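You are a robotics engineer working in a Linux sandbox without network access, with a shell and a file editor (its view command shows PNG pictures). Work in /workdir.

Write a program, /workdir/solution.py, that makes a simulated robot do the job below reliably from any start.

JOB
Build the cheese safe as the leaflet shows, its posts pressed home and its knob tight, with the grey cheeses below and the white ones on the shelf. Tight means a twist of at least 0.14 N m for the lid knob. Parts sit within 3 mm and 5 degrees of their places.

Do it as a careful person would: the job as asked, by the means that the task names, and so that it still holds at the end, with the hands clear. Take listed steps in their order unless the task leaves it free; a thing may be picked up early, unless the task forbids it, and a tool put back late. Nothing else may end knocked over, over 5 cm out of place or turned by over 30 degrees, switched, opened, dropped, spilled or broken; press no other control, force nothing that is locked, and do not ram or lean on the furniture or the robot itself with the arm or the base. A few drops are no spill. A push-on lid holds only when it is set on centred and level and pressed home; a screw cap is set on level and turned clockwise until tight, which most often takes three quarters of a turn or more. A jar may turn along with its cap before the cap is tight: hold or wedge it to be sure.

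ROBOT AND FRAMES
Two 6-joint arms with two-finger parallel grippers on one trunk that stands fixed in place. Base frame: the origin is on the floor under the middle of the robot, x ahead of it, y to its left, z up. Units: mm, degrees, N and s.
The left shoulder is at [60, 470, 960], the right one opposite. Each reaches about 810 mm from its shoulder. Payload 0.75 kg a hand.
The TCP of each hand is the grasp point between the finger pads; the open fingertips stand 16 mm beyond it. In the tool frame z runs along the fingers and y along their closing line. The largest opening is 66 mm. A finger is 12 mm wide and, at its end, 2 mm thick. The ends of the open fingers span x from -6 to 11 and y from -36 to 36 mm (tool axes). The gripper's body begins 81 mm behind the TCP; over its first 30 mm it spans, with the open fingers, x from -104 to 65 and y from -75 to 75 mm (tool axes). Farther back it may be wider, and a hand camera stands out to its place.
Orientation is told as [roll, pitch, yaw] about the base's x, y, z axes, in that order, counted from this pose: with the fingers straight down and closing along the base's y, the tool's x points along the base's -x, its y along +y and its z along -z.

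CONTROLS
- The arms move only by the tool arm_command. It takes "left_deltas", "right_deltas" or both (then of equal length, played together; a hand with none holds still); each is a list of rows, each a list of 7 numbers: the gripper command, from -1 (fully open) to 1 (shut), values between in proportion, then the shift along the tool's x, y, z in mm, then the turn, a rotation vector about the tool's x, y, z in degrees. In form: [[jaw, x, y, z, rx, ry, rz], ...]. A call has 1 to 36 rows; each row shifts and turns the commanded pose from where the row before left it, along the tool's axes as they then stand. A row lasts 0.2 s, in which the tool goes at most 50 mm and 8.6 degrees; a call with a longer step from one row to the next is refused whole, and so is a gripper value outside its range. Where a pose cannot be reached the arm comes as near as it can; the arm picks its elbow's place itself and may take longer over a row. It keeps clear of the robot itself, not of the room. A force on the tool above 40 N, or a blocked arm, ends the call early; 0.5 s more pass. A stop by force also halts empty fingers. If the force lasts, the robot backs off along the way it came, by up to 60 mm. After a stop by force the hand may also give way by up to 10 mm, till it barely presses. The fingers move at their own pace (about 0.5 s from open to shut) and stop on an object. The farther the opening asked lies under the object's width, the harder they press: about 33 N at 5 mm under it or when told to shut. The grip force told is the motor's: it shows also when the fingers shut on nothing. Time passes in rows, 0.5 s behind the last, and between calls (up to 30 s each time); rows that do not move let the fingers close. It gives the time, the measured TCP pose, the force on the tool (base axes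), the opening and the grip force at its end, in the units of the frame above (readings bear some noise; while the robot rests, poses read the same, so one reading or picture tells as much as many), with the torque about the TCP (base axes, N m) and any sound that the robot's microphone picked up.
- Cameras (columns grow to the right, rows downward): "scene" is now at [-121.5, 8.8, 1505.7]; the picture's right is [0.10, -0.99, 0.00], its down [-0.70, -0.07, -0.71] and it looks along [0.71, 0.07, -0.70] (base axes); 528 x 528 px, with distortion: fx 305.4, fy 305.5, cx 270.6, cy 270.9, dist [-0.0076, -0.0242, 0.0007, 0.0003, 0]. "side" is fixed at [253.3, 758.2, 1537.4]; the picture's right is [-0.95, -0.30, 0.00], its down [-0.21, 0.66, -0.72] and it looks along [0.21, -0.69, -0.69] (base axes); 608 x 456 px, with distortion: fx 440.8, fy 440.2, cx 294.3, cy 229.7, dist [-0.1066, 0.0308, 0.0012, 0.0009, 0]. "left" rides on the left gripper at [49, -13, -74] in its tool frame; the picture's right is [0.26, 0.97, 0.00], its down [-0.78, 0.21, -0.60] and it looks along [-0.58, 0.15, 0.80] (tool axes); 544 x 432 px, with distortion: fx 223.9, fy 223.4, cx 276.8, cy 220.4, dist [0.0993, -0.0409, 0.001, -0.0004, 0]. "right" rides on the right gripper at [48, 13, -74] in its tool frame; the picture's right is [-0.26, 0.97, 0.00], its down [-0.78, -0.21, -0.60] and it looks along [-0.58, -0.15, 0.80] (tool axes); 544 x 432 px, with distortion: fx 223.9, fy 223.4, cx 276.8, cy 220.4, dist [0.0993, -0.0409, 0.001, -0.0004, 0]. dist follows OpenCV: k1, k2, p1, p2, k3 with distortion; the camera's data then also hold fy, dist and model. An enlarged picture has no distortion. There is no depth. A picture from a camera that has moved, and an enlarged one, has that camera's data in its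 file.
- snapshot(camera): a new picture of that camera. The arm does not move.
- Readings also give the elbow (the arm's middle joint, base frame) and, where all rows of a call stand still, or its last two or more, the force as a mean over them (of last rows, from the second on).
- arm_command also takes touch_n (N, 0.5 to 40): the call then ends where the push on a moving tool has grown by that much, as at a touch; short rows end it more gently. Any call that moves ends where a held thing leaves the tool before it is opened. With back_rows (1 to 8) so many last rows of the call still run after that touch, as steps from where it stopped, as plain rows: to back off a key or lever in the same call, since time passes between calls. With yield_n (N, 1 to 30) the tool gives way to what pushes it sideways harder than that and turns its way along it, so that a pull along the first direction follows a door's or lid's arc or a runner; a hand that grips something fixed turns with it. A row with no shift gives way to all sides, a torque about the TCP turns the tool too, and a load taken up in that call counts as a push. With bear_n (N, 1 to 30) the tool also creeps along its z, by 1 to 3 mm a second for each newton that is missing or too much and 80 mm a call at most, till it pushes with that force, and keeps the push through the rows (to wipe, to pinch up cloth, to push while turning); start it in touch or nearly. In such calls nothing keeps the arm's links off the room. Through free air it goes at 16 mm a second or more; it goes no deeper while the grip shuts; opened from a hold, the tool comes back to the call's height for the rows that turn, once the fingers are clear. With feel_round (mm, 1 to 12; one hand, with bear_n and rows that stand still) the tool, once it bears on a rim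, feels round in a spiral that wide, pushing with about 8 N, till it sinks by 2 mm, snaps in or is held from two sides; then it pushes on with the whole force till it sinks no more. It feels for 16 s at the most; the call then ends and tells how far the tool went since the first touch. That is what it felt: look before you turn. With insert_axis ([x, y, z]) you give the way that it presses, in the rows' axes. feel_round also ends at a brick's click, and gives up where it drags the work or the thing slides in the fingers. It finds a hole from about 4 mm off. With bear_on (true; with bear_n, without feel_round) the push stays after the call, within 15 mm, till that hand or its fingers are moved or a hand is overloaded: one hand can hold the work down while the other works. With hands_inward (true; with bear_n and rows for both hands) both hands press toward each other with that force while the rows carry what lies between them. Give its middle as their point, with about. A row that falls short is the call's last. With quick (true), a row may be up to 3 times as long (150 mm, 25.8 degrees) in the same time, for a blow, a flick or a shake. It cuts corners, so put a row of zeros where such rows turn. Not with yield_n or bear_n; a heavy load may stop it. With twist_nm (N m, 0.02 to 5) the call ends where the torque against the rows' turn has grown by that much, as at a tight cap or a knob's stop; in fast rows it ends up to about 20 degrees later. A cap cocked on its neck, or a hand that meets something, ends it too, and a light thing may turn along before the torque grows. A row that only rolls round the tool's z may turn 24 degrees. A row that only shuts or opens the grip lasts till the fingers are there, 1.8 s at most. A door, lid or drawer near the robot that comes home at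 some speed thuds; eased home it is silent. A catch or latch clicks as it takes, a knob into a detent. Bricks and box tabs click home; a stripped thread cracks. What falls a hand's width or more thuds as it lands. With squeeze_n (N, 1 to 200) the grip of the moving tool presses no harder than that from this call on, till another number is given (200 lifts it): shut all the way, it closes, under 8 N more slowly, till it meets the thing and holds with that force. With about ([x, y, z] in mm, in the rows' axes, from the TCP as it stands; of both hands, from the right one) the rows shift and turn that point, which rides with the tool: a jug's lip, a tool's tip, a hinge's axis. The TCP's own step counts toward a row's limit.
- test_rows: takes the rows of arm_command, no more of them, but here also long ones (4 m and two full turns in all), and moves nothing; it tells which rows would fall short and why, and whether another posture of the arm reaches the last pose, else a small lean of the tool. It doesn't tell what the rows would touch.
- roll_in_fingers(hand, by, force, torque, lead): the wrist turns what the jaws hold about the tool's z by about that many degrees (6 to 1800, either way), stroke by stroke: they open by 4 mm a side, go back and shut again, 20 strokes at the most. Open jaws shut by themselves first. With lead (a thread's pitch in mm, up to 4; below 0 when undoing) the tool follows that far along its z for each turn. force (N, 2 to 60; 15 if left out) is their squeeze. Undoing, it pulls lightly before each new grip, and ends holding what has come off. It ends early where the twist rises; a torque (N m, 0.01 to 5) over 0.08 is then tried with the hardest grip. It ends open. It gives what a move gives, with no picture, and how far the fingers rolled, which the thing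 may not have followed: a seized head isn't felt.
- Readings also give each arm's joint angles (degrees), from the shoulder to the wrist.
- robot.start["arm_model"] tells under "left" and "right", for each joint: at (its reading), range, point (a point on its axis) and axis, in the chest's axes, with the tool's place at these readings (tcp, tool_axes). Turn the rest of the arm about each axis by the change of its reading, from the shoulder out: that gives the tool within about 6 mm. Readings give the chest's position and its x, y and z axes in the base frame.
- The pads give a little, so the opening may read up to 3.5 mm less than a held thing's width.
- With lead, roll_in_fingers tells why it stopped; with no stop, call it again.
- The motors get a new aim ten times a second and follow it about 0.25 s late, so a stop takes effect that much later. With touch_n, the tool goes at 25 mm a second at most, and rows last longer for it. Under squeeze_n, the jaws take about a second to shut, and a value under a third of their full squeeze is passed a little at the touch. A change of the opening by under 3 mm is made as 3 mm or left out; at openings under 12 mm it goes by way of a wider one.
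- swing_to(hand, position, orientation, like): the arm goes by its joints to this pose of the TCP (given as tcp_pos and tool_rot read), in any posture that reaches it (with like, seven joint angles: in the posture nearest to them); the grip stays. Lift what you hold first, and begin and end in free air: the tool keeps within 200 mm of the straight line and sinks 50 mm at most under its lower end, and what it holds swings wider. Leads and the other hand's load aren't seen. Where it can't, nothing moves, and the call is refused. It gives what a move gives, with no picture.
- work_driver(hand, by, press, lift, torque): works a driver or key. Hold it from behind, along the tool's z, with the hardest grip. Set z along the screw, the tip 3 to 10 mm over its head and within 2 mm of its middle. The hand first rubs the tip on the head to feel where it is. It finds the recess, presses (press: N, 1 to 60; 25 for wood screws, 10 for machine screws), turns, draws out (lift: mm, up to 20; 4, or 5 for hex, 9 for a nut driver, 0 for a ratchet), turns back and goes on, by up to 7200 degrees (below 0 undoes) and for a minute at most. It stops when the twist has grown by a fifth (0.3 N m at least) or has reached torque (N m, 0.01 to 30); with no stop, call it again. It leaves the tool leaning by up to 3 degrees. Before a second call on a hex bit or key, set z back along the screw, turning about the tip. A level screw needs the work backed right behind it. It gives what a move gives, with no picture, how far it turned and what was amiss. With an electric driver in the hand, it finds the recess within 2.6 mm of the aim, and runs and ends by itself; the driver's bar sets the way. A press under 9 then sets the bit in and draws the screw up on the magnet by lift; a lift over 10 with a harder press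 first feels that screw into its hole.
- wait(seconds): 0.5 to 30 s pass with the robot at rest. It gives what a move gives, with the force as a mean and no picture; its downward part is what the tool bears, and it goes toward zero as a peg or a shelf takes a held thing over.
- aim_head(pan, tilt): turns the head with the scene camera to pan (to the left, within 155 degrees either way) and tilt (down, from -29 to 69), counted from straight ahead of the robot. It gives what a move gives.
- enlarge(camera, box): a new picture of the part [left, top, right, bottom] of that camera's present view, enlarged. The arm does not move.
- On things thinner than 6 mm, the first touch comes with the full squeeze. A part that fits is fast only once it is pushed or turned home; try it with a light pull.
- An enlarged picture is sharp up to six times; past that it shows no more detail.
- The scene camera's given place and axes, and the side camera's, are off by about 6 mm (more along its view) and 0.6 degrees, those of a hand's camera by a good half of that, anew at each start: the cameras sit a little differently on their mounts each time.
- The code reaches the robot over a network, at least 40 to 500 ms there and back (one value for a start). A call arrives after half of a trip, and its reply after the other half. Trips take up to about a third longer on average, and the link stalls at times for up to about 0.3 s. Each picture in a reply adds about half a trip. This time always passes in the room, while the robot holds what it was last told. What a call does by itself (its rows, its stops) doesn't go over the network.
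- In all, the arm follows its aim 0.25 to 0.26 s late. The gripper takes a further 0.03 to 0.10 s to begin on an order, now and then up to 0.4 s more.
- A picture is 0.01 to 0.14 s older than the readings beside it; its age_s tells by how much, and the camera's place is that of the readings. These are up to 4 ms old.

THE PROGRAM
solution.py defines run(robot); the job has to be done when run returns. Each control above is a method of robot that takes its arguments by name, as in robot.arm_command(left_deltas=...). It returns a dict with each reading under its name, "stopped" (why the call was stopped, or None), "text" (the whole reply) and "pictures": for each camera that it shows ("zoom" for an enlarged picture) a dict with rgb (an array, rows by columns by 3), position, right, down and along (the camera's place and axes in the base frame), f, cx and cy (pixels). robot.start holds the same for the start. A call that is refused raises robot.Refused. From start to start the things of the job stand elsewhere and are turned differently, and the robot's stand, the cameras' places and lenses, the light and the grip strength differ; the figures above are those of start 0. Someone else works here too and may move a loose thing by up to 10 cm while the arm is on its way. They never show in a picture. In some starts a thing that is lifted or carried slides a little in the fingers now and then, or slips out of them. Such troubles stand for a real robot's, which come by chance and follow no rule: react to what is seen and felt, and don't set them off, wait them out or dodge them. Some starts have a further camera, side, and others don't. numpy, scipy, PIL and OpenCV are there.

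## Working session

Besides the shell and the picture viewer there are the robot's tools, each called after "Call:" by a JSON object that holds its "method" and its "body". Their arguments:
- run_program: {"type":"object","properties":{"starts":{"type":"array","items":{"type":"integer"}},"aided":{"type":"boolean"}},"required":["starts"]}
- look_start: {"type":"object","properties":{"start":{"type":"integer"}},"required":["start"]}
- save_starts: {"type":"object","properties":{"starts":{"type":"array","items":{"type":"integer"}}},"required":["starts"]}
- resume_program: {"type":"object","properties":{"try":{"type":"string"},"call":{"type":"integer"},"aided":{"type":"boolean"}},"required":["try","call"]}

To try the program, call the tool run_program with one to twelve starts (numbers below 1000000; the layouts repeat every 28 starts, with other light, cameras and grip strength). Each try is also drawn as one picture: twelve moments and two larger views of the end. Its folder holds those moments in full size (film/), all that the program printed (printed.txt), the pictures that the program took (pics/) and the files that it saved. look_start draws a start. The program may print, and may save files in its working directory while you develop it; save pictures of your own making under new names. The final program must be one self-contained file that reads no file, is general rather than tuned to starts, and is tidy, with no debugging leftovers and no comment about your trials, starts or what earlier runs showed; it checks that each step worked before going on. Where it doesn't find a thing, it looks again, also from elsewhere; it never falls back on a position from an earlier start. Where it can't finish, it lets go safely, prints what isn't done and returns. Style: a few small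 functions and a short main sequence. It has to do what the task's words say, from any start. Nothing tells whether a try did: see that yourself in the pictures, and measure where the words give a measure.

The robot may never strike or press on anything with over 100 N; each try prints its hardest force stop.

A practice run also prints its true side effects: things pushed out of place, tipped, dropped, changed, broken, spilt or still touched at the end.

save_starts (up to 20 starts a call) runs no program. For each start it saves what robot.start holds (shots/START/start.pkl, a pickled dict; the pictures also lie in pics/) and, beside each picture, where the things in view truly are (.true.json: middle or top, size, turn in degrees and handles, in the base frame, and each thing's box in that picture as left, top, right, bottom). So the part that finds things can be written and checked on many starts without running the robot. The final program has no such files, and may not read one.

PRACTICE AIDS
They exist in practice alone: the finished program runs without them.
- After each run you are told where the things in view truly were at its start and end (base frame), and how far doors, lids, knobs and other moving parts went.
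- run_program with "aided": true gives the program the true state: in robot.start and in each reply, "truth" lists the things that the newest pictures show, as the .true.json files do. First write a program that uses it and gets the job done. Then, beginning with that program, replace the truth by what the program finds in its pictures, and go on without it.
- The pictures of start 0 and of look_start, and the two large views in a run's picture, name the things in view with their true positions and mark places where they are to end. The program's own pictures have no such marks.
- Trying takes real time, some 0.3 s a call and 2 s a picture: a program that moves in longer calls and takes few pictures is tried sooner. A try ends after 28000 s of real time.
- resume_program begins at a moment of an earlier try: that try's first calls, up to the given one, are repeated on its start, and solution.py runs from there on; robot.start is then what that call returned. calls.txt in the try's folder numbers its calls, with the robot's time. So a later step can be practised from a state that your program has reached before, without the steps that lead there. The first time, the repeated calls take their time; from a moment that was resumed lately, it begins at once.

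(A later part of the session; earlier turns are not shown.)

Call:
{"method": "run_program", "body": {"starts": [33,48,54,50,34,29,46,47,28,37,38,40], "aided": true}}

```text
start 33: the program ran to its end; ended at 1931 s after 1220 calls; force stops 0; side effects: none; picture: runs/023_start33/film.png
truly, at the start (base frame, mm): cheese safe base middle [560.0, 30.0, 805.0], turned -90.0 degrees; end panel middle [596.0, 250.0, 848.0], turned -90.0 degrees; long panel middle [665.0, 280.0, 848.0], turned -90.0 degrees; end panel middle [596.0, -190.0, 848.0], turned -90.0 degrees; long panel middle [665.0, -220.0, 848.0], turned -90.0 degrees; slatted shelf middle [475.0, 395.0, 805.0], turned 0.0 degrees; grey goat cheese middle [472.0, 206.0, 800.0], turned 69.0 degrees; grey goat cheese middle [422.0, 285.0, 800.0], turned -90.0 degrees; white goat cheese middle [349.0, 258.0, 794.0], turned -11.0 degrees; white goat cheese middle [539.0, 291.0, 800.0], turned -170.0 degrees; cheese safe lid middle [468.0, -265.0, 797.0], turned -90.0 degrees; corner post middle [405.0, 120.0, 857.0], turned -180.0 degrees; corner post middle [405.0, 60.0, 857.0], turned -180.0 degrees; corner post middle [405.0, 0.0, 857.0], turned -180.0 degrees; corner post middle [405.0, -60.0, 857.0], turned -180.0 degrees; lid knob middle [615.0, -319.0, 802.0], turned 61.0 degrees
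truly, at the end (base frame, mm): cheese safe base middle [520.0, 28.0, 805.0], turned -91.0 degrees; end panel middle [521.0, 119.0, 890.0], turned -1.0 degrees; long panel middle [454.0, 29.0, 890.0], turned -91.0 degrees; end panel middle [519.0, -62.0, 890.0], turned 179.0 degrees; long panel middle [584.0, 27.0, 890.0], turned -91.0 degrees; slatted shelf middle [519.0, 28.0, 915.0], turned -91.0 degrees; grey goat cheese middle [521.0, 74.0, 842.0], turned 116.0 degrees; grey goat cheese middle [520.0, -17.0, 842.0], turned 158.0 degrees; white goat cheese middle [518.0, -16.0, 915.0], turned -128.0 degrees; white goat cheese middle [520.0, 72.0, 915.0], turned 97.0 degrees; cheese safe lid middle [519.0, 29.0, 961.0], turned -92.0 degrees; corner post middle [586.0, 123.0, 883.0], turned -91.0 degrees; corner post middle [456.0, 124.0, 883.0], turned -91.0 degrees; corner post middle [453.0, -66.0, 883.0], turned 89.0 degrees; corner post middle [583.0, -67.0, 883.0], turned 88.0 degrees; lid knob middle [519.0, 29.0, 983.0], turned 115.0 degrees

start 48: the program ran to its end; ended at 1768 s after 932 calls; force stops 0; side effects: none; picture: runs/023_start48/film.png
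truly, at the start (base frame, mm): cheese safe base middle [560.0, 30.0, 805.0], turned -90.0 degrees; end panel middle [596.0, 250.0, 848.0], turned -90.0 degrees; long panel middle [665.0, 280.0, 848.0], turned -90.0 degrees; end panel middle [596.0, -190.0, 848.0], turned -90.0 degrees; long panel middle [665.0, -220.0, 848.0], turned -90.0 degrees; slatted shelf middle [475.0, 395.0, 805.0], turned 0.0 degrees; grey goat cheese middle [510.0, 200.0, 800.0], turned -90.0 degrees; grey goat cheese middle [352.0, 299.0, 794.0], turned 97.0 degrees; white goat cheese middle [438.0, 199.0, 800.0], turned -105.0 degrees; white goat cheese middle [502.0, 272.0, 800.0], turned 12.0 degrees; cheese safe lid middle [445.0, -359.0, 797.0], turned -97.0 degrees; corner post middle [405.0, 120.0, 857.0], turned 180.0 degrees; corner post middle [405.0, 60.0, 857.0], turned 180.0 degrees; corner post middle [405.0, 0.0, 857.0], turned 180.0 degrees; corner post middle [405.0, -60.0, 857.0], turned 180.0 degrees; lid knob middle [593.0, -318.0, 802.0], turned -114.0 degrees
truly, at the end (base frame, mm): cheese safe base middle [509.0, 37.0, 805.0], turned -84.0 degrees; end panel middle [500.0, 127.0, 890.0], turned 6.0 degrees; long panel middle [574.0, 43.0, 890.0], turned -84.0 degrees; end panel middle [519.0, -53.0, 890.0], turned -174.0 degrees; long panel middle [444.0, 31.0, 890.0], turned -84.0 degrees; slatted shelf middle [508.0, 36.0, 915.0], turned -84.0 degrees; grey goat cheese middle [504.0, 81.0, 842.0], turned 6.0 degrees; grey goat cheese middle [512.0, -9.0, 842.0], turned -22.0 degrees; white goat cheese middle [504.0, 81.0, 915.0], turned -95.0 degrees; white goat cheese middle [513.0, -10.0, 915.0], turned 8.0 degrees; cheese safe lid middle [445.0,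 -359.0, 797.0], turned -97.0 degrees; corner post middle [563.0, 138.0, 883.0], turned -84.0 degrees; corner post middle [434.0, 125.0, 883.0], turned -174.0 degrees; corner post middle [454.0, -64.0, 883.0], turned 95.0 degrees; corner post middle [583.0, -51.0, 883.0], turned 96.0 degrees; lid knob middle [593.0, -318.0, 802.0], turned -114.0 degrees
Not done: lid (the lid is not where it was)

start 54: the program ran to its end; ended at 741 s after 461 calls; force stops 1, the hardest at 40 N; side effects: none; picture: runs/023_start54/film.png
truly, at the start (base frame, mm): cheese safe base middle [560.0, 30.0, 805.0], turned -90.0 degrees; end panel middle [596.0, 250.0, 848.0], turned -90.0 degrees; long panel middle [665.0, 280.0, 848.0], turned -90.0 degrees; end panel middle [596.0, -190.0, 848.0], turned -90.0 degrees; long panel middle [665.0, -220.0, 848.0], turned -90.0 degrees; slatted shelf middle [475.0, 395.0, 805.0], turned 0.0 degrees; grey goat cheese middle [510.0, 200.0, 800.0], turned -90.0 degrees; grey goat cheese middle [351.0, 272.0, 794.0], turned 148.0 degrees; white goat cheese middle [372.0, 183.0, 800.0], turned 114.0 degrees; white goat cheese middle [520.0, 294.0, 800.0], turned 38.0 degrees; cheese safe lid middle [468.0, -265.0, 797.0], turned -90.0 degrees; corner post middle [405.0, 120.0, 857.0], turned -180.0 degrees; corner post middle [405.0, 60.0, 857.0], turned -180.0 degrees; corner post middle [405.0, 0.0, 857.0], turned -180.0 degrees; corner post middle [405.0, -60.0, 857.0], turned -180.0 degrees; lid knob middle [588.0, -332.0, 802.0], turned -3.0 degrees
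truly, at the end (base frame, mm): cheese safe base middle [519.0, 30.0, 805.0], turned -90.0 degrees; end panel middle [596.0, 250.0, 848.0], turned -90.0 degrees; long panel middle [665.0, 280.0, 848.0], turned -90.0 degrees; end panel middle [596.0, -190.0, 848.0], turned -90.0 degrees; long panel middle [665.0, -220.0, 848.0], turned -90.0 degrees; slatted shelf middle [475.0, 395.0, 805.0], turned 0.0 degrees; grey goat cheese middle [510.0, 200.0, 800.0], turned -90.0 degrees; grey goat cheese middle [345.0, 275.0, 793.0], turned 151.0 degrees; white goat cheese middle [372.0, 183.0, 800.0], turned 114.0 degrees; white goat cheese middle [520.0, 294.0, 800.0], turned 38.0 degrees; cheese safe lid middle [468.0, -265.0, 797.0], turned -90.0 degrees; corner post middle [584.0, 125.0, 883.0], turned -90.0 degrees; corner post middle [454.0, 125.0, 883.0], turned 180.0 degrees; corner post middle [454.0, -65.0, 883.0], turned 90.0 degrees; corner post middle [584.0, -65.0, 883.0], turned 90.0 degrees; lid knob middle [588.0, -332.0, 802.0], turned -3.0 degrees
Not done: grey cheese (stopped in row 1 (left hand): the force on the tool passed its limi

start 50: the program ran to its end; ended at 920 s after 626 calls; force stops 0; side effects: none; picture: runs/023_start50/film.png
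truly, at the start (base frame, mm): cheese safe base middle [560.0, -70.0, 805.0], turned -90.0 degrees; end panel middle [596.0, 150.0, 848.0], turned -90.0 degrees; long panel middle [665.0, 180.0, 848.0], turned -90.0 degrees; end panel middle [596.0, -290.0, 848.0], turned -90.0 degrees; long panel middle [665.0, -320.0, 848.0], turned -90.0 degrees; slatted shelf middle [475.0, 295.0, 805.0], turned 0.0 degrees; grey goat cheese middle [510.0, 100.0, 800.0], turned -90.0 degrees; grey goat cheese middle [373.0, 168.0, 800.0], turned 168.0 degrees; white goat cheese middle [422.0, 100.0, 800.0], turned -90.0 degrees; white goat cheese middle [516.0, 205.0, 800.0], turned -84.0 degrees; cheese safe lid middle [431.0, -407.0, 797.0], turned 85.0 degrees; corner post middle [405.0, 20.0, 857.0], turned 180.0 degrees; corner post middle [405.0, -40.0, 857.0], turned 180.0 degrees; corner post middle [405.0, -100.0, 857.0], turned 180.0 degrees; corner post middle [405.0, -160.0, 857.0], turned 180.0 degrees; lid knob middle [571.0, -417.0, 802.0], turned -69.0 degrees
truly, at the end (base frame, mm): cheese safe base middle [517.0, -70.0, 805.0], turned -91.0 degrees; end panel middle [596.0, 150.0, 848.0], turned -90.0 degrees; long panel middle [665.0, 180.0, 848.0], turned -90.0 degrees; end panel middle [596.0, -290.0, 848.0], turned -90.0 degrees; long panel middle [665.0, -320.0, 848.0], turned -90.0 degrees; slatted shelf middle [475.0, 295.0, 805.0], turned 0.0 degrees; grey goat cheese middle [514.0, 98.0, 800.0], turned -96.0 degrees; grey goat cheese middle [515.0, -116.0, 842.0], turned 76.0 degrees; white goat cheese middle [422.0, 100.0, 800.0], turned -90.0 degrees; white goat cheese middle [516.0, 205.0, 800.0], turned -84.0 degrees; cheese safe lid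 middle [431.0, -407.0, 797.0], turned 85.0 degrees; corner post middle [583.0, 25.0, 883.0], turned -91.0 degrees; corner post middle [453.0, 26.0, 883.0], turned 179.0 degrees; corner post middle [451.0, -164.0, 883.0], turned 179.0 degrees; corner post middle [581.0, -165.0, 883.0], turned 89.0 degrees; lid knob middle [571.0, -417.0, 802.0], turned -69.0 degrees
Not done: grey cheese (stopped in row 5 (left hand): the held thing left the tool; the com

start 34: the program ran to its end; ended at 2017 s after 1282 calls; force stops 0; side effects: none; picture: runs/023_start34/film.png
truly, at the start (base frame, mm): cheese safe base middle [560.0, -20.0, 805.0], turned -90.0 degrees; end panel middle [596.0, 200.0, 848.0], turned -90.0 degrees; long panel middle [665.0, 230.0, 848.0], turned -90.0 degrees; end panel middle [596.0, -240.0, 848.0], turned -90.0 degrees; long panel middle [665.0, -270.0, 848.0], turned -90.0 degrees; slatted shelf middle [475.0, 345.0, 805.0], turned 0.0 degrees; grey goat cheese middle [510.0, 150.0, 800.0], turned -90.0 degrees; grey goat cheese middle [443.0, 237.0, 800.0], turned -90.0 degrees; white goat cheese middle [412.0, 133.0, 800.0], turned 126.0 degrees; white goat cheese middle [510.0, 235.0, 800.0], turned -90.0 degrees; cheese safe lid middle [459.0, -396.0, 797.0], turned -100.0 degrees; corner post middle [405.0, 70.0, 857.0], turned 180.0 degrees; corner post middle [405.0, 10.0, 857.0], turned 180.0 degrees; corner post middle [405.0, -50.0, 857.0], turned 180.0 degrees; corner post middle [405.0, -110.0, 857.0], turned 180.0 degrees; lid knob middle [595.0, -448.0, 802.0], turned 90.0 degrees
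truly, at the end (base frame, mm): cheese safe base middle [527.0, -25.0, 805.0], turned -96.0 degrees; end panel middle [536.0, 65.0, 890.0], turned -6.0 degrees; long panel middle [462.0, -18.0, 890.0], turned -96.0 degrees; end panel middle [517.0, -115.0, 890.0], turned 175.0 degrees; long panel middle [592.0, -32.0, 890.0], turned -96.0 degrees; slatted shelf middle [526.0, -25.0, 915.0], turned -96.0 degrees; grey goat cheese middle [531.0, 20.0, 842.0], turned -14.0 degrees; grey goat cheese middle [522.0, -70.0, 842.0], turned -137.0 degrees; white goat cheese middle [522.0, -71.0, 915.0], turned 140.0 degrees; white goat cheese middle [531.0, 20.0, 915.0], turned -108.0 degrees; cheese safe lid middle [455.0, -396.0, 797.0], turned -100.0 degrees; corner post middle [601.0, 63.0, 883.0], turned -95.0 degrees; corner post middle [472.0, 76.0, 883.0], turned -96.0 degrees; corner post middle [452.0, -113.0, 883.0], turned 83.0 degrees; corner post middle [582.0, -126.0, 883.0], turned 82.0 degrees; lid knob middle [591.0, -449.0, 802.0], turned 90.0 degrees
Not done: lid (the lid is not where it was)

start 29: the program ran to its end; ended at 1600 s after 686 calls; force stops 0; side effects: none; picture: runs/023_start29/film.png
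truly, at the start (base frame, mm): cheese safe base middle [560.0, 130.0, 805.0], turned -90.0 degrees; end panel middle [596.0, 350.0, 848.0], turned -90.0 degrees; long panel middle [665.0, 380.0, 848.0], turned -90.0 degrees; end panel middle [596.0, -90.0, 848.0], turned -90.0 degrees; long panel middle [665.0, -120.0, 848.0], turned -90.0 degrees; slatted shelf middle [475.0, 495.0, 805.0], turned 0.0 degrees; grey goat cheese middle [510.0, 300.0, 800.0], turned -90.0 degrees; grey goat cheese middle [387.0, 379.0, 800.0], turned 71.0 degrees; white goat cheese middle [411.0, 282.0, 800.0], turned -90.0 degrees; white goat cheese middle [510.0, 385.0, 800.0], turned -90.0 degrees; cheese safe lid middle [468.0, -165.0, 797.0], turned -90.0 degrees; corner post middle [405.0, 220.0, 857.0], turned 180.0 degrees; corner post middle [405.0, 160.0, 857.0], turned 180.0 degrees; corner post middle [405.0, 100.0, 857.0], turned 180.0 degrees; corner post middle [405.0, 40.0, 857.0], turned 180.0 degrees; lid knob middle [620.0, -292.0, 802.0], turned 72.0 degrees
truly, at the end (base frame, mm): cheese safe base middle [532.0, 139.0, 805.0], turned -101.0 degrees; end panel middle [550.0, 228.0, 890.0], turned -11.0 degrees; long panel middle [669.0, 130.0, 800.0], turned -44.0 degrees; end panel middle [514.0, 50.0, 890.0], turned 169.0 degrees; long panel middle [665.0, -120.0, 848.0], turned -90.0 degrees; slatted shelf middle [529.0, 138.0, 915.0], turned 79.0 degrees; grey goat cheese middle [735.0, 152.0, 786.0], turned 123.0 degrees; grey goat cheese middle [730.0, 43.0, 786.0], turned 125.0 degrees; white goat cheese middle [534.0, 88.0, 923.0], turned -27.0 degrees; white goat cheese middle [603.0, 167.0, 850.0], turned -101.0 degrees; cheese safe lid middle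 [468.0, -165.0, 797.0], turned -90.0 degrees; corner post middle [614.0, 220.0, 883.0], turned -101.0 degrees; corner post middle [578.0, 33.0, 883.0], turned -99.0 degrees; corner post middle [486.0, 245.0, 883.0], turned 169.0 degrees; corner post middle [450.0, 58.0, 883.0], turned 169.0 degrees; lid knob middle [620.0, -292.0, 802.0], turned 72.0 degrees
Not done: long panel (the long panel is out of reach)

start 46: the program ran to its end; ended at 2021 s after 1265 calls; force stops 0; side effects: none; picture: runs/023_start46/film.png
truly, at the start (base frame, mm): cheese safe base middle [560.0, 130.0, 805.0], turned -90.0 degrees; end panel middle [596.0, 350.0, 848.0], turned -90.0 degrees; long panel middle [665.0, 380.0, 848.0], turned -90.0 degrees; end panel middle [596.0, -90.0, 848.0], turned -90.0 degrees; long panel middle [665.0, -120.0, 848.0], turned -90.0 degrees; slatted shelf middle [475.0, 495.0, 805.0], turned 0.0 degrees; grey goat cheese middle [510.0, 300.0, 800.0], turned -90.0 degrees; grey goat cheese middle [381.0, 382.0, 800.0], turned 127.0 degrees; white goat cheese middle [422.0, 300.0, 800.0], turned -90.0 degrees; white goat cheese middle [526.0, 376.0, 800.0], turned 90.0 degrees; cheese safe lid middle [465.0, -271.0, 797.0], turned -91.0 degrees; corner post middle [405.0, 220.0, 857.0], turned 180.0 degrees; corner post middle [405.0, 160.0, 857.0], turned 180.0 degrees; corner post middle [405.0, 100.0, 857.0], turned 180.0 degrees; corner post middle [405.0, 40.0, 857.0], turned 180.0 degrees; lid knob middle [503.0, -109.0, 802.0], turned -173.0 degrees
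truly, at the end (base frame, mm): cheese safe base middle [524.0, 134.0, 805.0], turned -91.0 degrees; end panel middle [526.0, 225.0, 890.0], turned -1.0 degrees; long panel middle [589.0, 132.0, 890.0], turned -91.0 degrees; end panel middle [522.0, 43.0, 890.0], turned 179.0 degrees; long panel middle [459.0, 135.0, 890.0], turned -91.0 degrees; slatted shelf middle [524.0, 134.0, 915.0], turned 89.0 degrees; grey goat cheese middle [525.0, 181.0, 842.0], turned 62.0 degrees; grey goat cheese middle [522.0, 90.0, 842.0], turned 83.0 degrees; white goat cheese middle [525.0, 90.0, 915.0], turned -50.0 degrees; white goat cheese middle [524.0, 179.0, 915.0], turned 119.0 degrees; cheese safe lid middle [526.0, 132.0, 961.0], turned -92.0 degrees; corner post middle [591.0, 228.0, 883.0], turned -92.0 degrees; corner post middle [587.0, 38.0, 883.0], turned -90.0 degrees; corner post middle [461.0, 230.0, 883.0], turned 179.0 degrees; corner post middle [457.0, 41.0, 883.0], turned 178.0 degrees; lid knob middle [526.0, 132.0, 983.0], turned -119.0 degrees

start 47: the program ran to its end; ended at 2387 s after 1199 calls; force stops 0; side effects: none; picture: runs/023_start47/film.png
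truly, at the start (base frame, mm): cheese safe base middle [560.0, 130.0, 805.0], turned -90.0 degrees; end panel middle [596.0, 350.0, 848.0], turned -90.0 degrees; long panel middle [665.0, 380.0, 848.0], turned -90.0 degrees; end panel middle [596.0, -90.0, 848.0], turned -90.0 degrees; long panel middle [665.0, -120.0, 848.0], turned -90.0 degrees; slatted shelf middle [475.0, 495.0, 805.0], turned 0.0 degrees; grey goat cheese middle [510.0, 300.0, 800.0], turned -90.0 degrees; grey goat cheese middle [384.0, 390.0, 800.0], turned 61.0 degrees; white goat cheese middle [376.0, 317.0, 800.0], turned -95.0 degrees; white goat cheese middle [510.0, 385.0, 800.0], turned -90.0 degrees; cheese safe lid middle [452.0, -109.0, 797.0], turned -180.0 degrees; corner post middle [405.0, 220.0, 857.0], turned 180.0 degrees; corner post middle [405.0, 160.0, 857.0], turned 180.0 degrees; corner post middle [405.0, 100.0, 857.0], turned 180.0 degrees; corner post middle [405.0, 40.0, 857.0], turned 180.0 degrees; lid knob middle [602.0, -222.0, 802.0], turned 162.0 degrees
truly, at the end (base frame, mm): cheese safe base middle [518.0, 134.0, 805.0], turned -90.0 degrees; end panel middle [520.0, 224.0, 890.0], turned 0.0 degrees; long panel middle [583.0, 133.0, 890.0], turned -91.0 degrees; end panel middle [518.0, 43.0, 890.0], turned 180.0 degrees; long panel middle [453.0, 135.0, 890.0], turned -90.0 degrees; slatted shelf middle [518.0, 133.0, 915.0], turned 90.0 degrees; grey goat cheese middle [518.0, 179.0, 842.0], turned 60.0 degrees; grey goat cheese middle [518.0, 88.0, 842.0], turned 35.0 degrees; white goat cheese middle [518.0, 89.0, 915.0], turned -36.0 degrees; white goat cheese middle [518.0, 178.0, 915.0], turned -71.0 degrees; cheese safe lid middle [517.0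, 135.0, 961.0], turned -91.0 degrees; corner post middle [584.0, 228.0, 883.0], turned -90.0 degrees; corner post middle [583.0, 38.0, 883.0], turned -89.0 degrees; corner post middle [454.0, 229.0, 883.0], turned 179.0 degrees; corner post middle [453.0, 39.0, 883.0], turned 178.0 degrees; lid knob middle [597.0, -223.0, 802.0], turned 160.0 degrees
Not done: knob (there is no clear way)

start 28: the program ran to its end; ended at 1987 s after 1350 calls; force stops 0; side effects: none; picture: runs/023_start28/film.png
truly, at the start (base frame, mm): cheese safe base middle [560.0, 80.0, 805.0], turned -90.0 degrees; end panel middle [596.0, 300.0, 848.0], turned -90.0 degrees; long panel middle [665.0, 330.0, 848.0], turned -90.0 degrees; end panel middle [596.0, -140.0, 848.0], turned -90.0 degrees; long panel middle [665.0, -170.0, 848.0], turned -90.0 degrees; slatted shelf middle [475.0, 445.0, 805.0], turned 0.0 degrees; grey goat cheese middle [538.0, 254.0, 800.0], turned -178.0 degrees; grey goat cheese middle [422.0, 335.0, 800.0], turned -90.0 degrees; white goat cheese middle [414.0, 222.0, 800.0], turned 175.0 degrees; white goat cheese middle [510.0, 335.0, 800.0], turned -90.0 degrees; cheese safe lid middle [454.0, -175.0, 797.0], turned -95.0 degrees; corner post middle [405.0, 170.0, 857.0], turned 180.0 degrees; corner post middle [405.0, 110.0, 857.0], turned 180.0 degrees; corner post middle [405.0, 50.0, 857.0], turned 180.0 degrees; corner post middle [405.0, -10.0, 857.0], turned 180.0 degrees; lid knob middle [597.0, -270.0, 802.0], turned 153.0 degrees
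truly, at the end (base frame, mm): cheese safe base middle [515.0, 79.0, 805.0], turned -92.0 degrees; end panel middle [517.0, 170.0, 890.0], turned -2.0 degrees; long panel middle [580.0, 77.0, 890.0], turned -92.0 degrees; end panel middle [511.0, -11.0, 890.0], turned 178.0 degrees; long panel middle [450.0, 80.0, 890.0], turned -92.0 degrees; slatted shelf middle [516.0, 79.0, 915.0], turned -92.0 degrees; grey goat cheese middle [516.0, 125.0, 842.0], turned -81.0 degrees; grey goat cheese middle [515.0, 34.0, 842.0], turned 159.0 degrees; white goat cheese middle [519.0, 124.0, 915.0], turned 174.0 degrees; white goat cheese middle [514.0, 33.0, 915.0], turned -110.0 degrees; cheese safe lid middle [515.0, 80.0, 961.0], turned -93.0 degrees; corner post middle [583.0, 172.0, 883.0], turned -92.0 degrees; corner post middle [453.0, 176.0, 883.0], turned 178.0 degrees; corner post middle [447.0, -14.0, 883.0], turned 178.0 degrees; corner post middle [577.0, -18.0, 883.0], turned 89.0 degrees; lid knob middle [515.0, 80.0, 983.0], turned 144.0 degrees

start 37: the program did not end by itself; ended at 23 s after 10 calls; force stops 0; side effects: none; picture: runs/023_start37/film.png
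truly, at the start (base frame, mm): cheese safe base middle [560.0, 30.0, 805.0], turned -90.0 degrees; end panel middle [596.0, 250.0, 848.0], turned -90.0 degrees; long panel middle [665.0, 280.0, 848.0], turned -90.0 degrees; end panel middle [596.0, -190.0, 848.0], turned -90.0 degrees; long panel middle [665.0, -220.0, 848.0], turned -90.0 degrees; slatted shelf middle [475.0, 395.0, 805.0], turned 0.0 degrees; grey goat cheese middle [510.0, 200.0, 800.0], turned -90.0 degrees; grey goat cheese middle [369.0, 293.0, 800.0], turned -176.0 degrees; white goat cheese middle [390.0, 206.0, 800.0], turned -175.0 degrees; white goat cheese middle [510.0, 285.0, 800.0], turned -90.0 degrees; cheese safe lid middle [424.0, -276.0, 797.0], turned 94.0 degrees; corner post middle [405.0, 120.0, 857.0], turned 180.0 degrees; corner post middle [405.0, 60.0, 857.0], turned 180.0 degrees; corner post middle [405.0, 0.0, 857.0], turned 180.0 degrees; corner post middle [405.0, -60.0, 857.0], turned 180.0 degrees; lid knob middle [586.0, -284.0, 802.0], turned -65.0 degrees
truly, at the end (base frame, mm): cheese safe base middle [560.0, 30.0, 805.0], turned -90.0 degrees; end panel middle [596.0, 250.0, 848.0], turned -90.0 degrees; long panel middle [665.0, 280.0, 848.0], turned -90.0 degrees; end panel middle [596.0, -190.0, 848.0], turned -90.0 degrees; long panel middle [665.0, -220.0, 848.0], turned -90.0 degrees; slatted shelf middle [475.0, 395.0, 805.0], turned 0.0 degrees; grey goat cheese middle [510.0, 200.0, 800.0], turned -90.0 degrees; grey goat cheese middle [369.0, 293.0, 800.0], turned -176.0 degrees; white goat cheese middle [390.0, 206.0, 800.0], turned -175.0 degrees; white goat cheese middle [510.0, 285.0, 800.0], turned -90.0 degrees; cheese safe lid middle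 [424.0, -276.0, 797.0], turned 94.0 degrees; corner post middle [405.0, 120.0, 857.0], turned 180.0 degrees; corner post middle [405.0, 60.0, 857.0], turned 180.0 degrees; corner post middle [405.0, 0.0, 857.0], turned 180.0 degrees; corner post middle [405.0, -60.0, 857.0], turned 180.0 degrees; lid knob middle [586.0, -284.0, 802.0], turned -65.0 degrees

start 38: the program ran to its end; ended at 1008 s after 578 calls; force stops 0; side effects: none; picture: runs/023_start38/film.png
truly, at the start (base frame, mm): cheese safe base middle [560.0, 30.0, 805.0], turned -90.0 degrees; end panel middle [596.0, 250.0, 848.0], turned -90.0 degrees; long panel middle [665.0, 280.0, 848.0], turned -90.0 degrees; end panel middle [596.0, -190.0, 848.0], turned -90.0 degrees; long panel middle [665.0, -220.0, 848.0], turned -90.0 degrees; slatted shelf middle [475.0, 395.0, 805.0], turned 0.0 degrees; grey goat cheese middle [510.0, 200.0, 800.0], turned -90.0 degrees; grey goat cheese middle [422.0, 285.0, 800.0], turned -90.0 degrees; white goat cheese middle [422.0, 200.0, 800.0], turned -90.0 degrees; white goat cheese middle [510.0, 285.0, 800.0], turned -90.0 degrees; cheese safe lid middle [445.0, -262.0, 797.0], turned 76.0 degrees; corner post middle [405.0, 120.0, 857.0], turned 180.0 degrees; corner post middle [405.0, 60.0, 857.0], turned 180.0 degrees; corner post middle [405.0, 0.0, 857.0], turned 180.0 degrees; corner post middle [405.0, -60.0, 857.0], turned 180.0 degrees; lid knob middle [594.0, -285.0, 802.0], turned -132.0 degrees
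truly, at the end (base frame, mm): cheese safe base middle [520.0, 33.0, 805.0], turned -89.0 degrees; end panel middle [518.0, 123.0, 890.0], turned 1.0 degrees; long panel middle [665.0, 280.0, 848.0], turned -90.0 degrees; end panel middle [521.0, -58.0, 890.0], turned -179.0 degrees; long panel middle [665.0, -220.0, 848.0], turned -90.0 degrees; slatted shelf middle [520.0, 32.0, 915.0], turned -89.0 degrees; grey goat cheese middle [519.0, 78.0, 842.0], turned 1.0 degrees; grey goat cheese middle [521.0, -13.0, 842.0], turned -178.0 degrees; white goat cheese middle [422.0, 200.0, 800.0], turned -90.0 degrees; white goat cheese middle [506.0, 296.0, 800.0], turned -85.0 degrees; cheese safe lid middle [445.0, -262.0, 797.0], turned 76.0 degrees; corner post middle [583.0, 129.0, 883.0], turned -89.0 degrees; corner post middle [453.0, 127.0, 883.0], turned -89.0 degrees; corner post middle [456.0, -63.0, 883.0], turned 90.0 degrees; corner post middle [586.0, -61.0, 883.0], turned 91.0 degrees; lid knob middle [594.0, -285.0, 802.0], turned -132.0 degrees
Not done: white cheese (the white cheese is out of reach)

start 40: the program ran to its end; ended at 1826 s after 1039 calls; force stops 0; side effects: none; picture: runs/023_start40/film.png
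truly, at the start (base frame, mm): cheese safe base middle [560.0, 80.0, 805.0], turned -90.0 degrees; end panel middle [596.0, 300.0, 848.0], turned -90.0 degrees; long panel middle [665.0, 330.0, 848.0], turned -90.0 degrees; end panel middle [596.0, -140.0, 848.0], turned -90.0 degrees; long panel middle [665.0, -170.0, 848.0], turned -90.0 degrees; slatted shelf middle [475.0, 445.0, 805.0], turned 0.0 degrees; grey goat cheese middle [509.0, 236.0, 800.0], turned -172.0 degrees; grey goat cheese middle [422.0, 335.0, 800.0], turned -90.0 degrees; white goat cheese middle [390.0, 253.0, 800.0], turned -150.0 degrees; white goat cheese middle [510.0, 335.0, 800.0], turned -90.0 degrees; cheese safe lid middle [465.0, -317.0, 797.0], turned -84.0 degrees; corner post middle [405.0, 170.0, 857.0], turned 180.0 degrees; corner post middle [405.0, 110.0, 857.0], turned 180.0 degrees; corner post middle [405.0, 50.0, 857.0], turned 180.0 degrees; corner post middle [405.0, -10.0, 857.0], turned 180.0 degrees; lid knob middle [603.0, -339.0, 802.0], turned 133.0 degrees
truly, at the end (base frame, mm): cheese safe base middle [519.0, 81.0, 805.0], turned -89.0 degrees; end panel middle [517.0, 171.0, 890.0], turned 1.0 degrees; long panel middle [584.0, 81.0, 890.0], turned -89.0 degrees; end panel middle [521.0, -10.0, 890.0], turned -179.0 degrees; long panel middle [454.0, 80.0, 890.0], turned -89.0 degrees; slatted shelf middle [519.0, 81.0, 915.0], turned -89.0 degrees; grey goat cheese middle [518.0, 126.0, 842.0], turned -70.0 degrees; grey goat cheese middle [520.0, 35.0, 842.0], turned -120.0 degrees; white goat cheese middle [518.0, 125.0, 915.0], turned -117.0 degrees; white goat cheese middle [520.0, 36.0, 915.0], turned -100.0 degrees; cheese safe lid middle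 [518.0, 80.0, 961.0], turned -90.0 degrees; corner post middle [582.0, 177.0, 883.0], turned -89.0 degrees; corner post middle [452.0, 175.0, 883.0], turned -180.0 degrees; corner post middle [455.0, -15.0, 883.0], turned -179.0 degrees; corner post middle [585.0, -13.0, 883.0], turned 91.0 degrees; lid knob middle [518.0, 80.0, 983.0], turned 140.0 degrees
```

```bash
cd /workdir; ls runs/023_start37; cat runs/023_start37/printed.txt | tail -5; tail -3 runs/023_start37/log.txt | cut -c1-200; tail -3 runs/023_start37/calls.txt | cut -c1-200; for r in runs/023*; do echo "$r: $(grep "TROUBLE\|CRASH\|STEP" $r/log.txt | awk '/STEP/{s=$4; next} {n=$1; $1=$2=$3=""; printf "[%s:%s]%s; ", s, n, substr($0,3,60)}' | sed 's/stopped in row [0-9]* (\(.\)[a-z]* hand): the/\1/g; s/ is not where it was @ miss</ LOST /g; s/ the / /g' | cut -c1-700)"; done
```

```text
calls.txt
film
film.png
log.txt
pano
pics
printed.txt
solution.py
  10   21.4 > find
  10   21.4 FOUND base (array([568.,  30., 832.]), 1, 0) [[560.0, 30.0, 805.0]]
  10   21.4 > find
8 21.9 s enlarge
9 22.3 s enlarge
10 22.7 s snapshot
runs/023_start28: 
runs/023_start29: [13:600] l held thing left tool;; [13:625] long panel LOST look<grasp<take<m; [13:647] long panel LOST look<grasp<take<m; [13:673] long panel is nowhere to be seen @ relocate<recover<_ru; [13:680] long panel is out of reach @ choose<mount<_run_code; [13:680] long panel is out of reach @ choose<mount<_run_code; [13:680] long panel is out of reach @ choose<mount<_run_code; 
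runs/023_start33: 
runs/023_start34: [13:844] r arm was blocked; com; [13:848] r arm was blocked; com; [13:910] long panel is not seen in hand @ look<line_up<put_i; [13:917] long panel is not seen in hand @ look<line_up<put_i; [13:957] arm fell short @ drive<glide<sink<lower; [15:1181] lid LOST grasp<take<mount; [15:1195] lid LOST grasp<take<mount; [15:1212] lid LOST grasp<take<mount; [15:1229] lid LOST grasp<take<mount; [15:1245] lid LOST grasp<take<mount; [15:1261] lid LOST grasp<take<mount; [15:1275] lid LOST grasp<take<mount; 
runs/023_start37: 
runs/023_start38: [11:566] l held thing left tool; [11:574] white cheese is out of reach @ choose<mount<_run_code; [11:574] white cheese is out of reach @ choose<mount<_run_code; [11:574] white cheese is out of reach @ choose<mount<_run_code; [11:574] white cheese is out of reach @ choose<mount<_run_code; [11:574] white cheese is out of reach @ choose<mount<_run_code; [11:574] white cheese is out of reach @ choose<mount<_run_code; 
runs/023_start40: [15:733] lid is not seen in hand @ look<take<mount<_run_code; 
runs/023_start46: [6:293] grey cheese LOST look<grasp<take<; [15:852] lid is not seen in hand @ look<take<mount<_run_code; 
runs/023_start47: [14:668] r arm was blocked; com; [15:724] lid LOST grasp<take<mount; [15:746] there is no clear way @ travel<put_in<mount; [15:748] there is no clear way @ travel<put_in<mount; [15:818] there is no clear way @ travel<put_in<mount; [15:820] there is no clear way @ travel<put_in<mount; [15:884] lid is not seen in hand @ look<take<mount<_run_code; [16:985] there is no clear way @ travel<put_in<mount; [16:987] there is no clear way @ travel<put_in<mount; [16:1042] there is no clear way @ travel<put_in<mount; [16:1044] there is no clear way @ travel<put_in<mount; [16:1097] there is no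 clear way @ travel<put_in<mount; [16:1099] there is no clear way @ travel<put_in<mount; [16:1157] there is no cle
runs/023_start48: [12:641] white cheese LOST look<grasp<take; [15:823] lid LOST grasp<take<mount; [15:839] lid LOST grasp<take<mount; [15:855] lid LOST grasp<take<mount; [15:871] lid LOST grasp<take<mount; [15:888] lid LOST grasp<take<mount; [15:907] lid LOST grasp<take<mount; [15:924] lid LOST grasp<take<mount; 
runs/023_start50: [7:313] arm fell short @ drive<travel<watch<put_in; [7:318] arm fell short @ drive<travel<watch<put_in; [7:365] grey cheese does not go in @ put_in<put_back<recover; [7:425] grey cheese does not go in @ put_in<put_back<recover; [7:477] grey cheese does not go in @ put_in<put_back<recover; [7:526] grey cheese does not go in @ put_in<put_back<recover; [7:611] l held thing left tool;; [7:617] grey cheese is not seen in hand @ look<line_up<put_; 
runs/023_start54: [6:261] arm fell short @ drive<glide<settle<grasp; [6:385] grey cheese does not go in @ put_in<mount<_run_code; [6:387] there is no clear way @ travel<put_in<mount; [6:389] there is no clear way @ travel<put_in<put_back<recover; [6:391] there is no clear way @ travel<put_in<put_back<recover; [6:393] there is no clear way @ travel<put_in<put_back<recover; [6:446] l force on tool passed ; [6:451] grey cheese is not seen in hand @ look<line_up<put_; 
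```

```bash
cd /workdir; wc -l src/*.py dev/*.py
```

```text
    18 src/00_head.py
   200 src/10_geometry.py
    88 src/20_shapes.py
   261 src/30_vision.py
   216 src/40_arm.py
   103 src/50_plan.py
   146 src/60_bench.py
   161 src/65_survey.py
   119 src/70_kinds.py
   282 src/80_skills.py
    54 src/90_main.py
    16 dev/ck.py
    18 dev/cmp.py
   134 dev/debug.py
     4 dev/ed.py
    34 dev/ex.py
    17 dev/exp.py
    98 dev/feas.py
    15 dev/geo.py
    13 dev/lint.py
    24 dev/off.py
    47 dev/plans.py
    17 dev/plot.py
    27 dev/shapefit.py
    27 dev/vis.py
     3 dev/world.py
  2142 total
```

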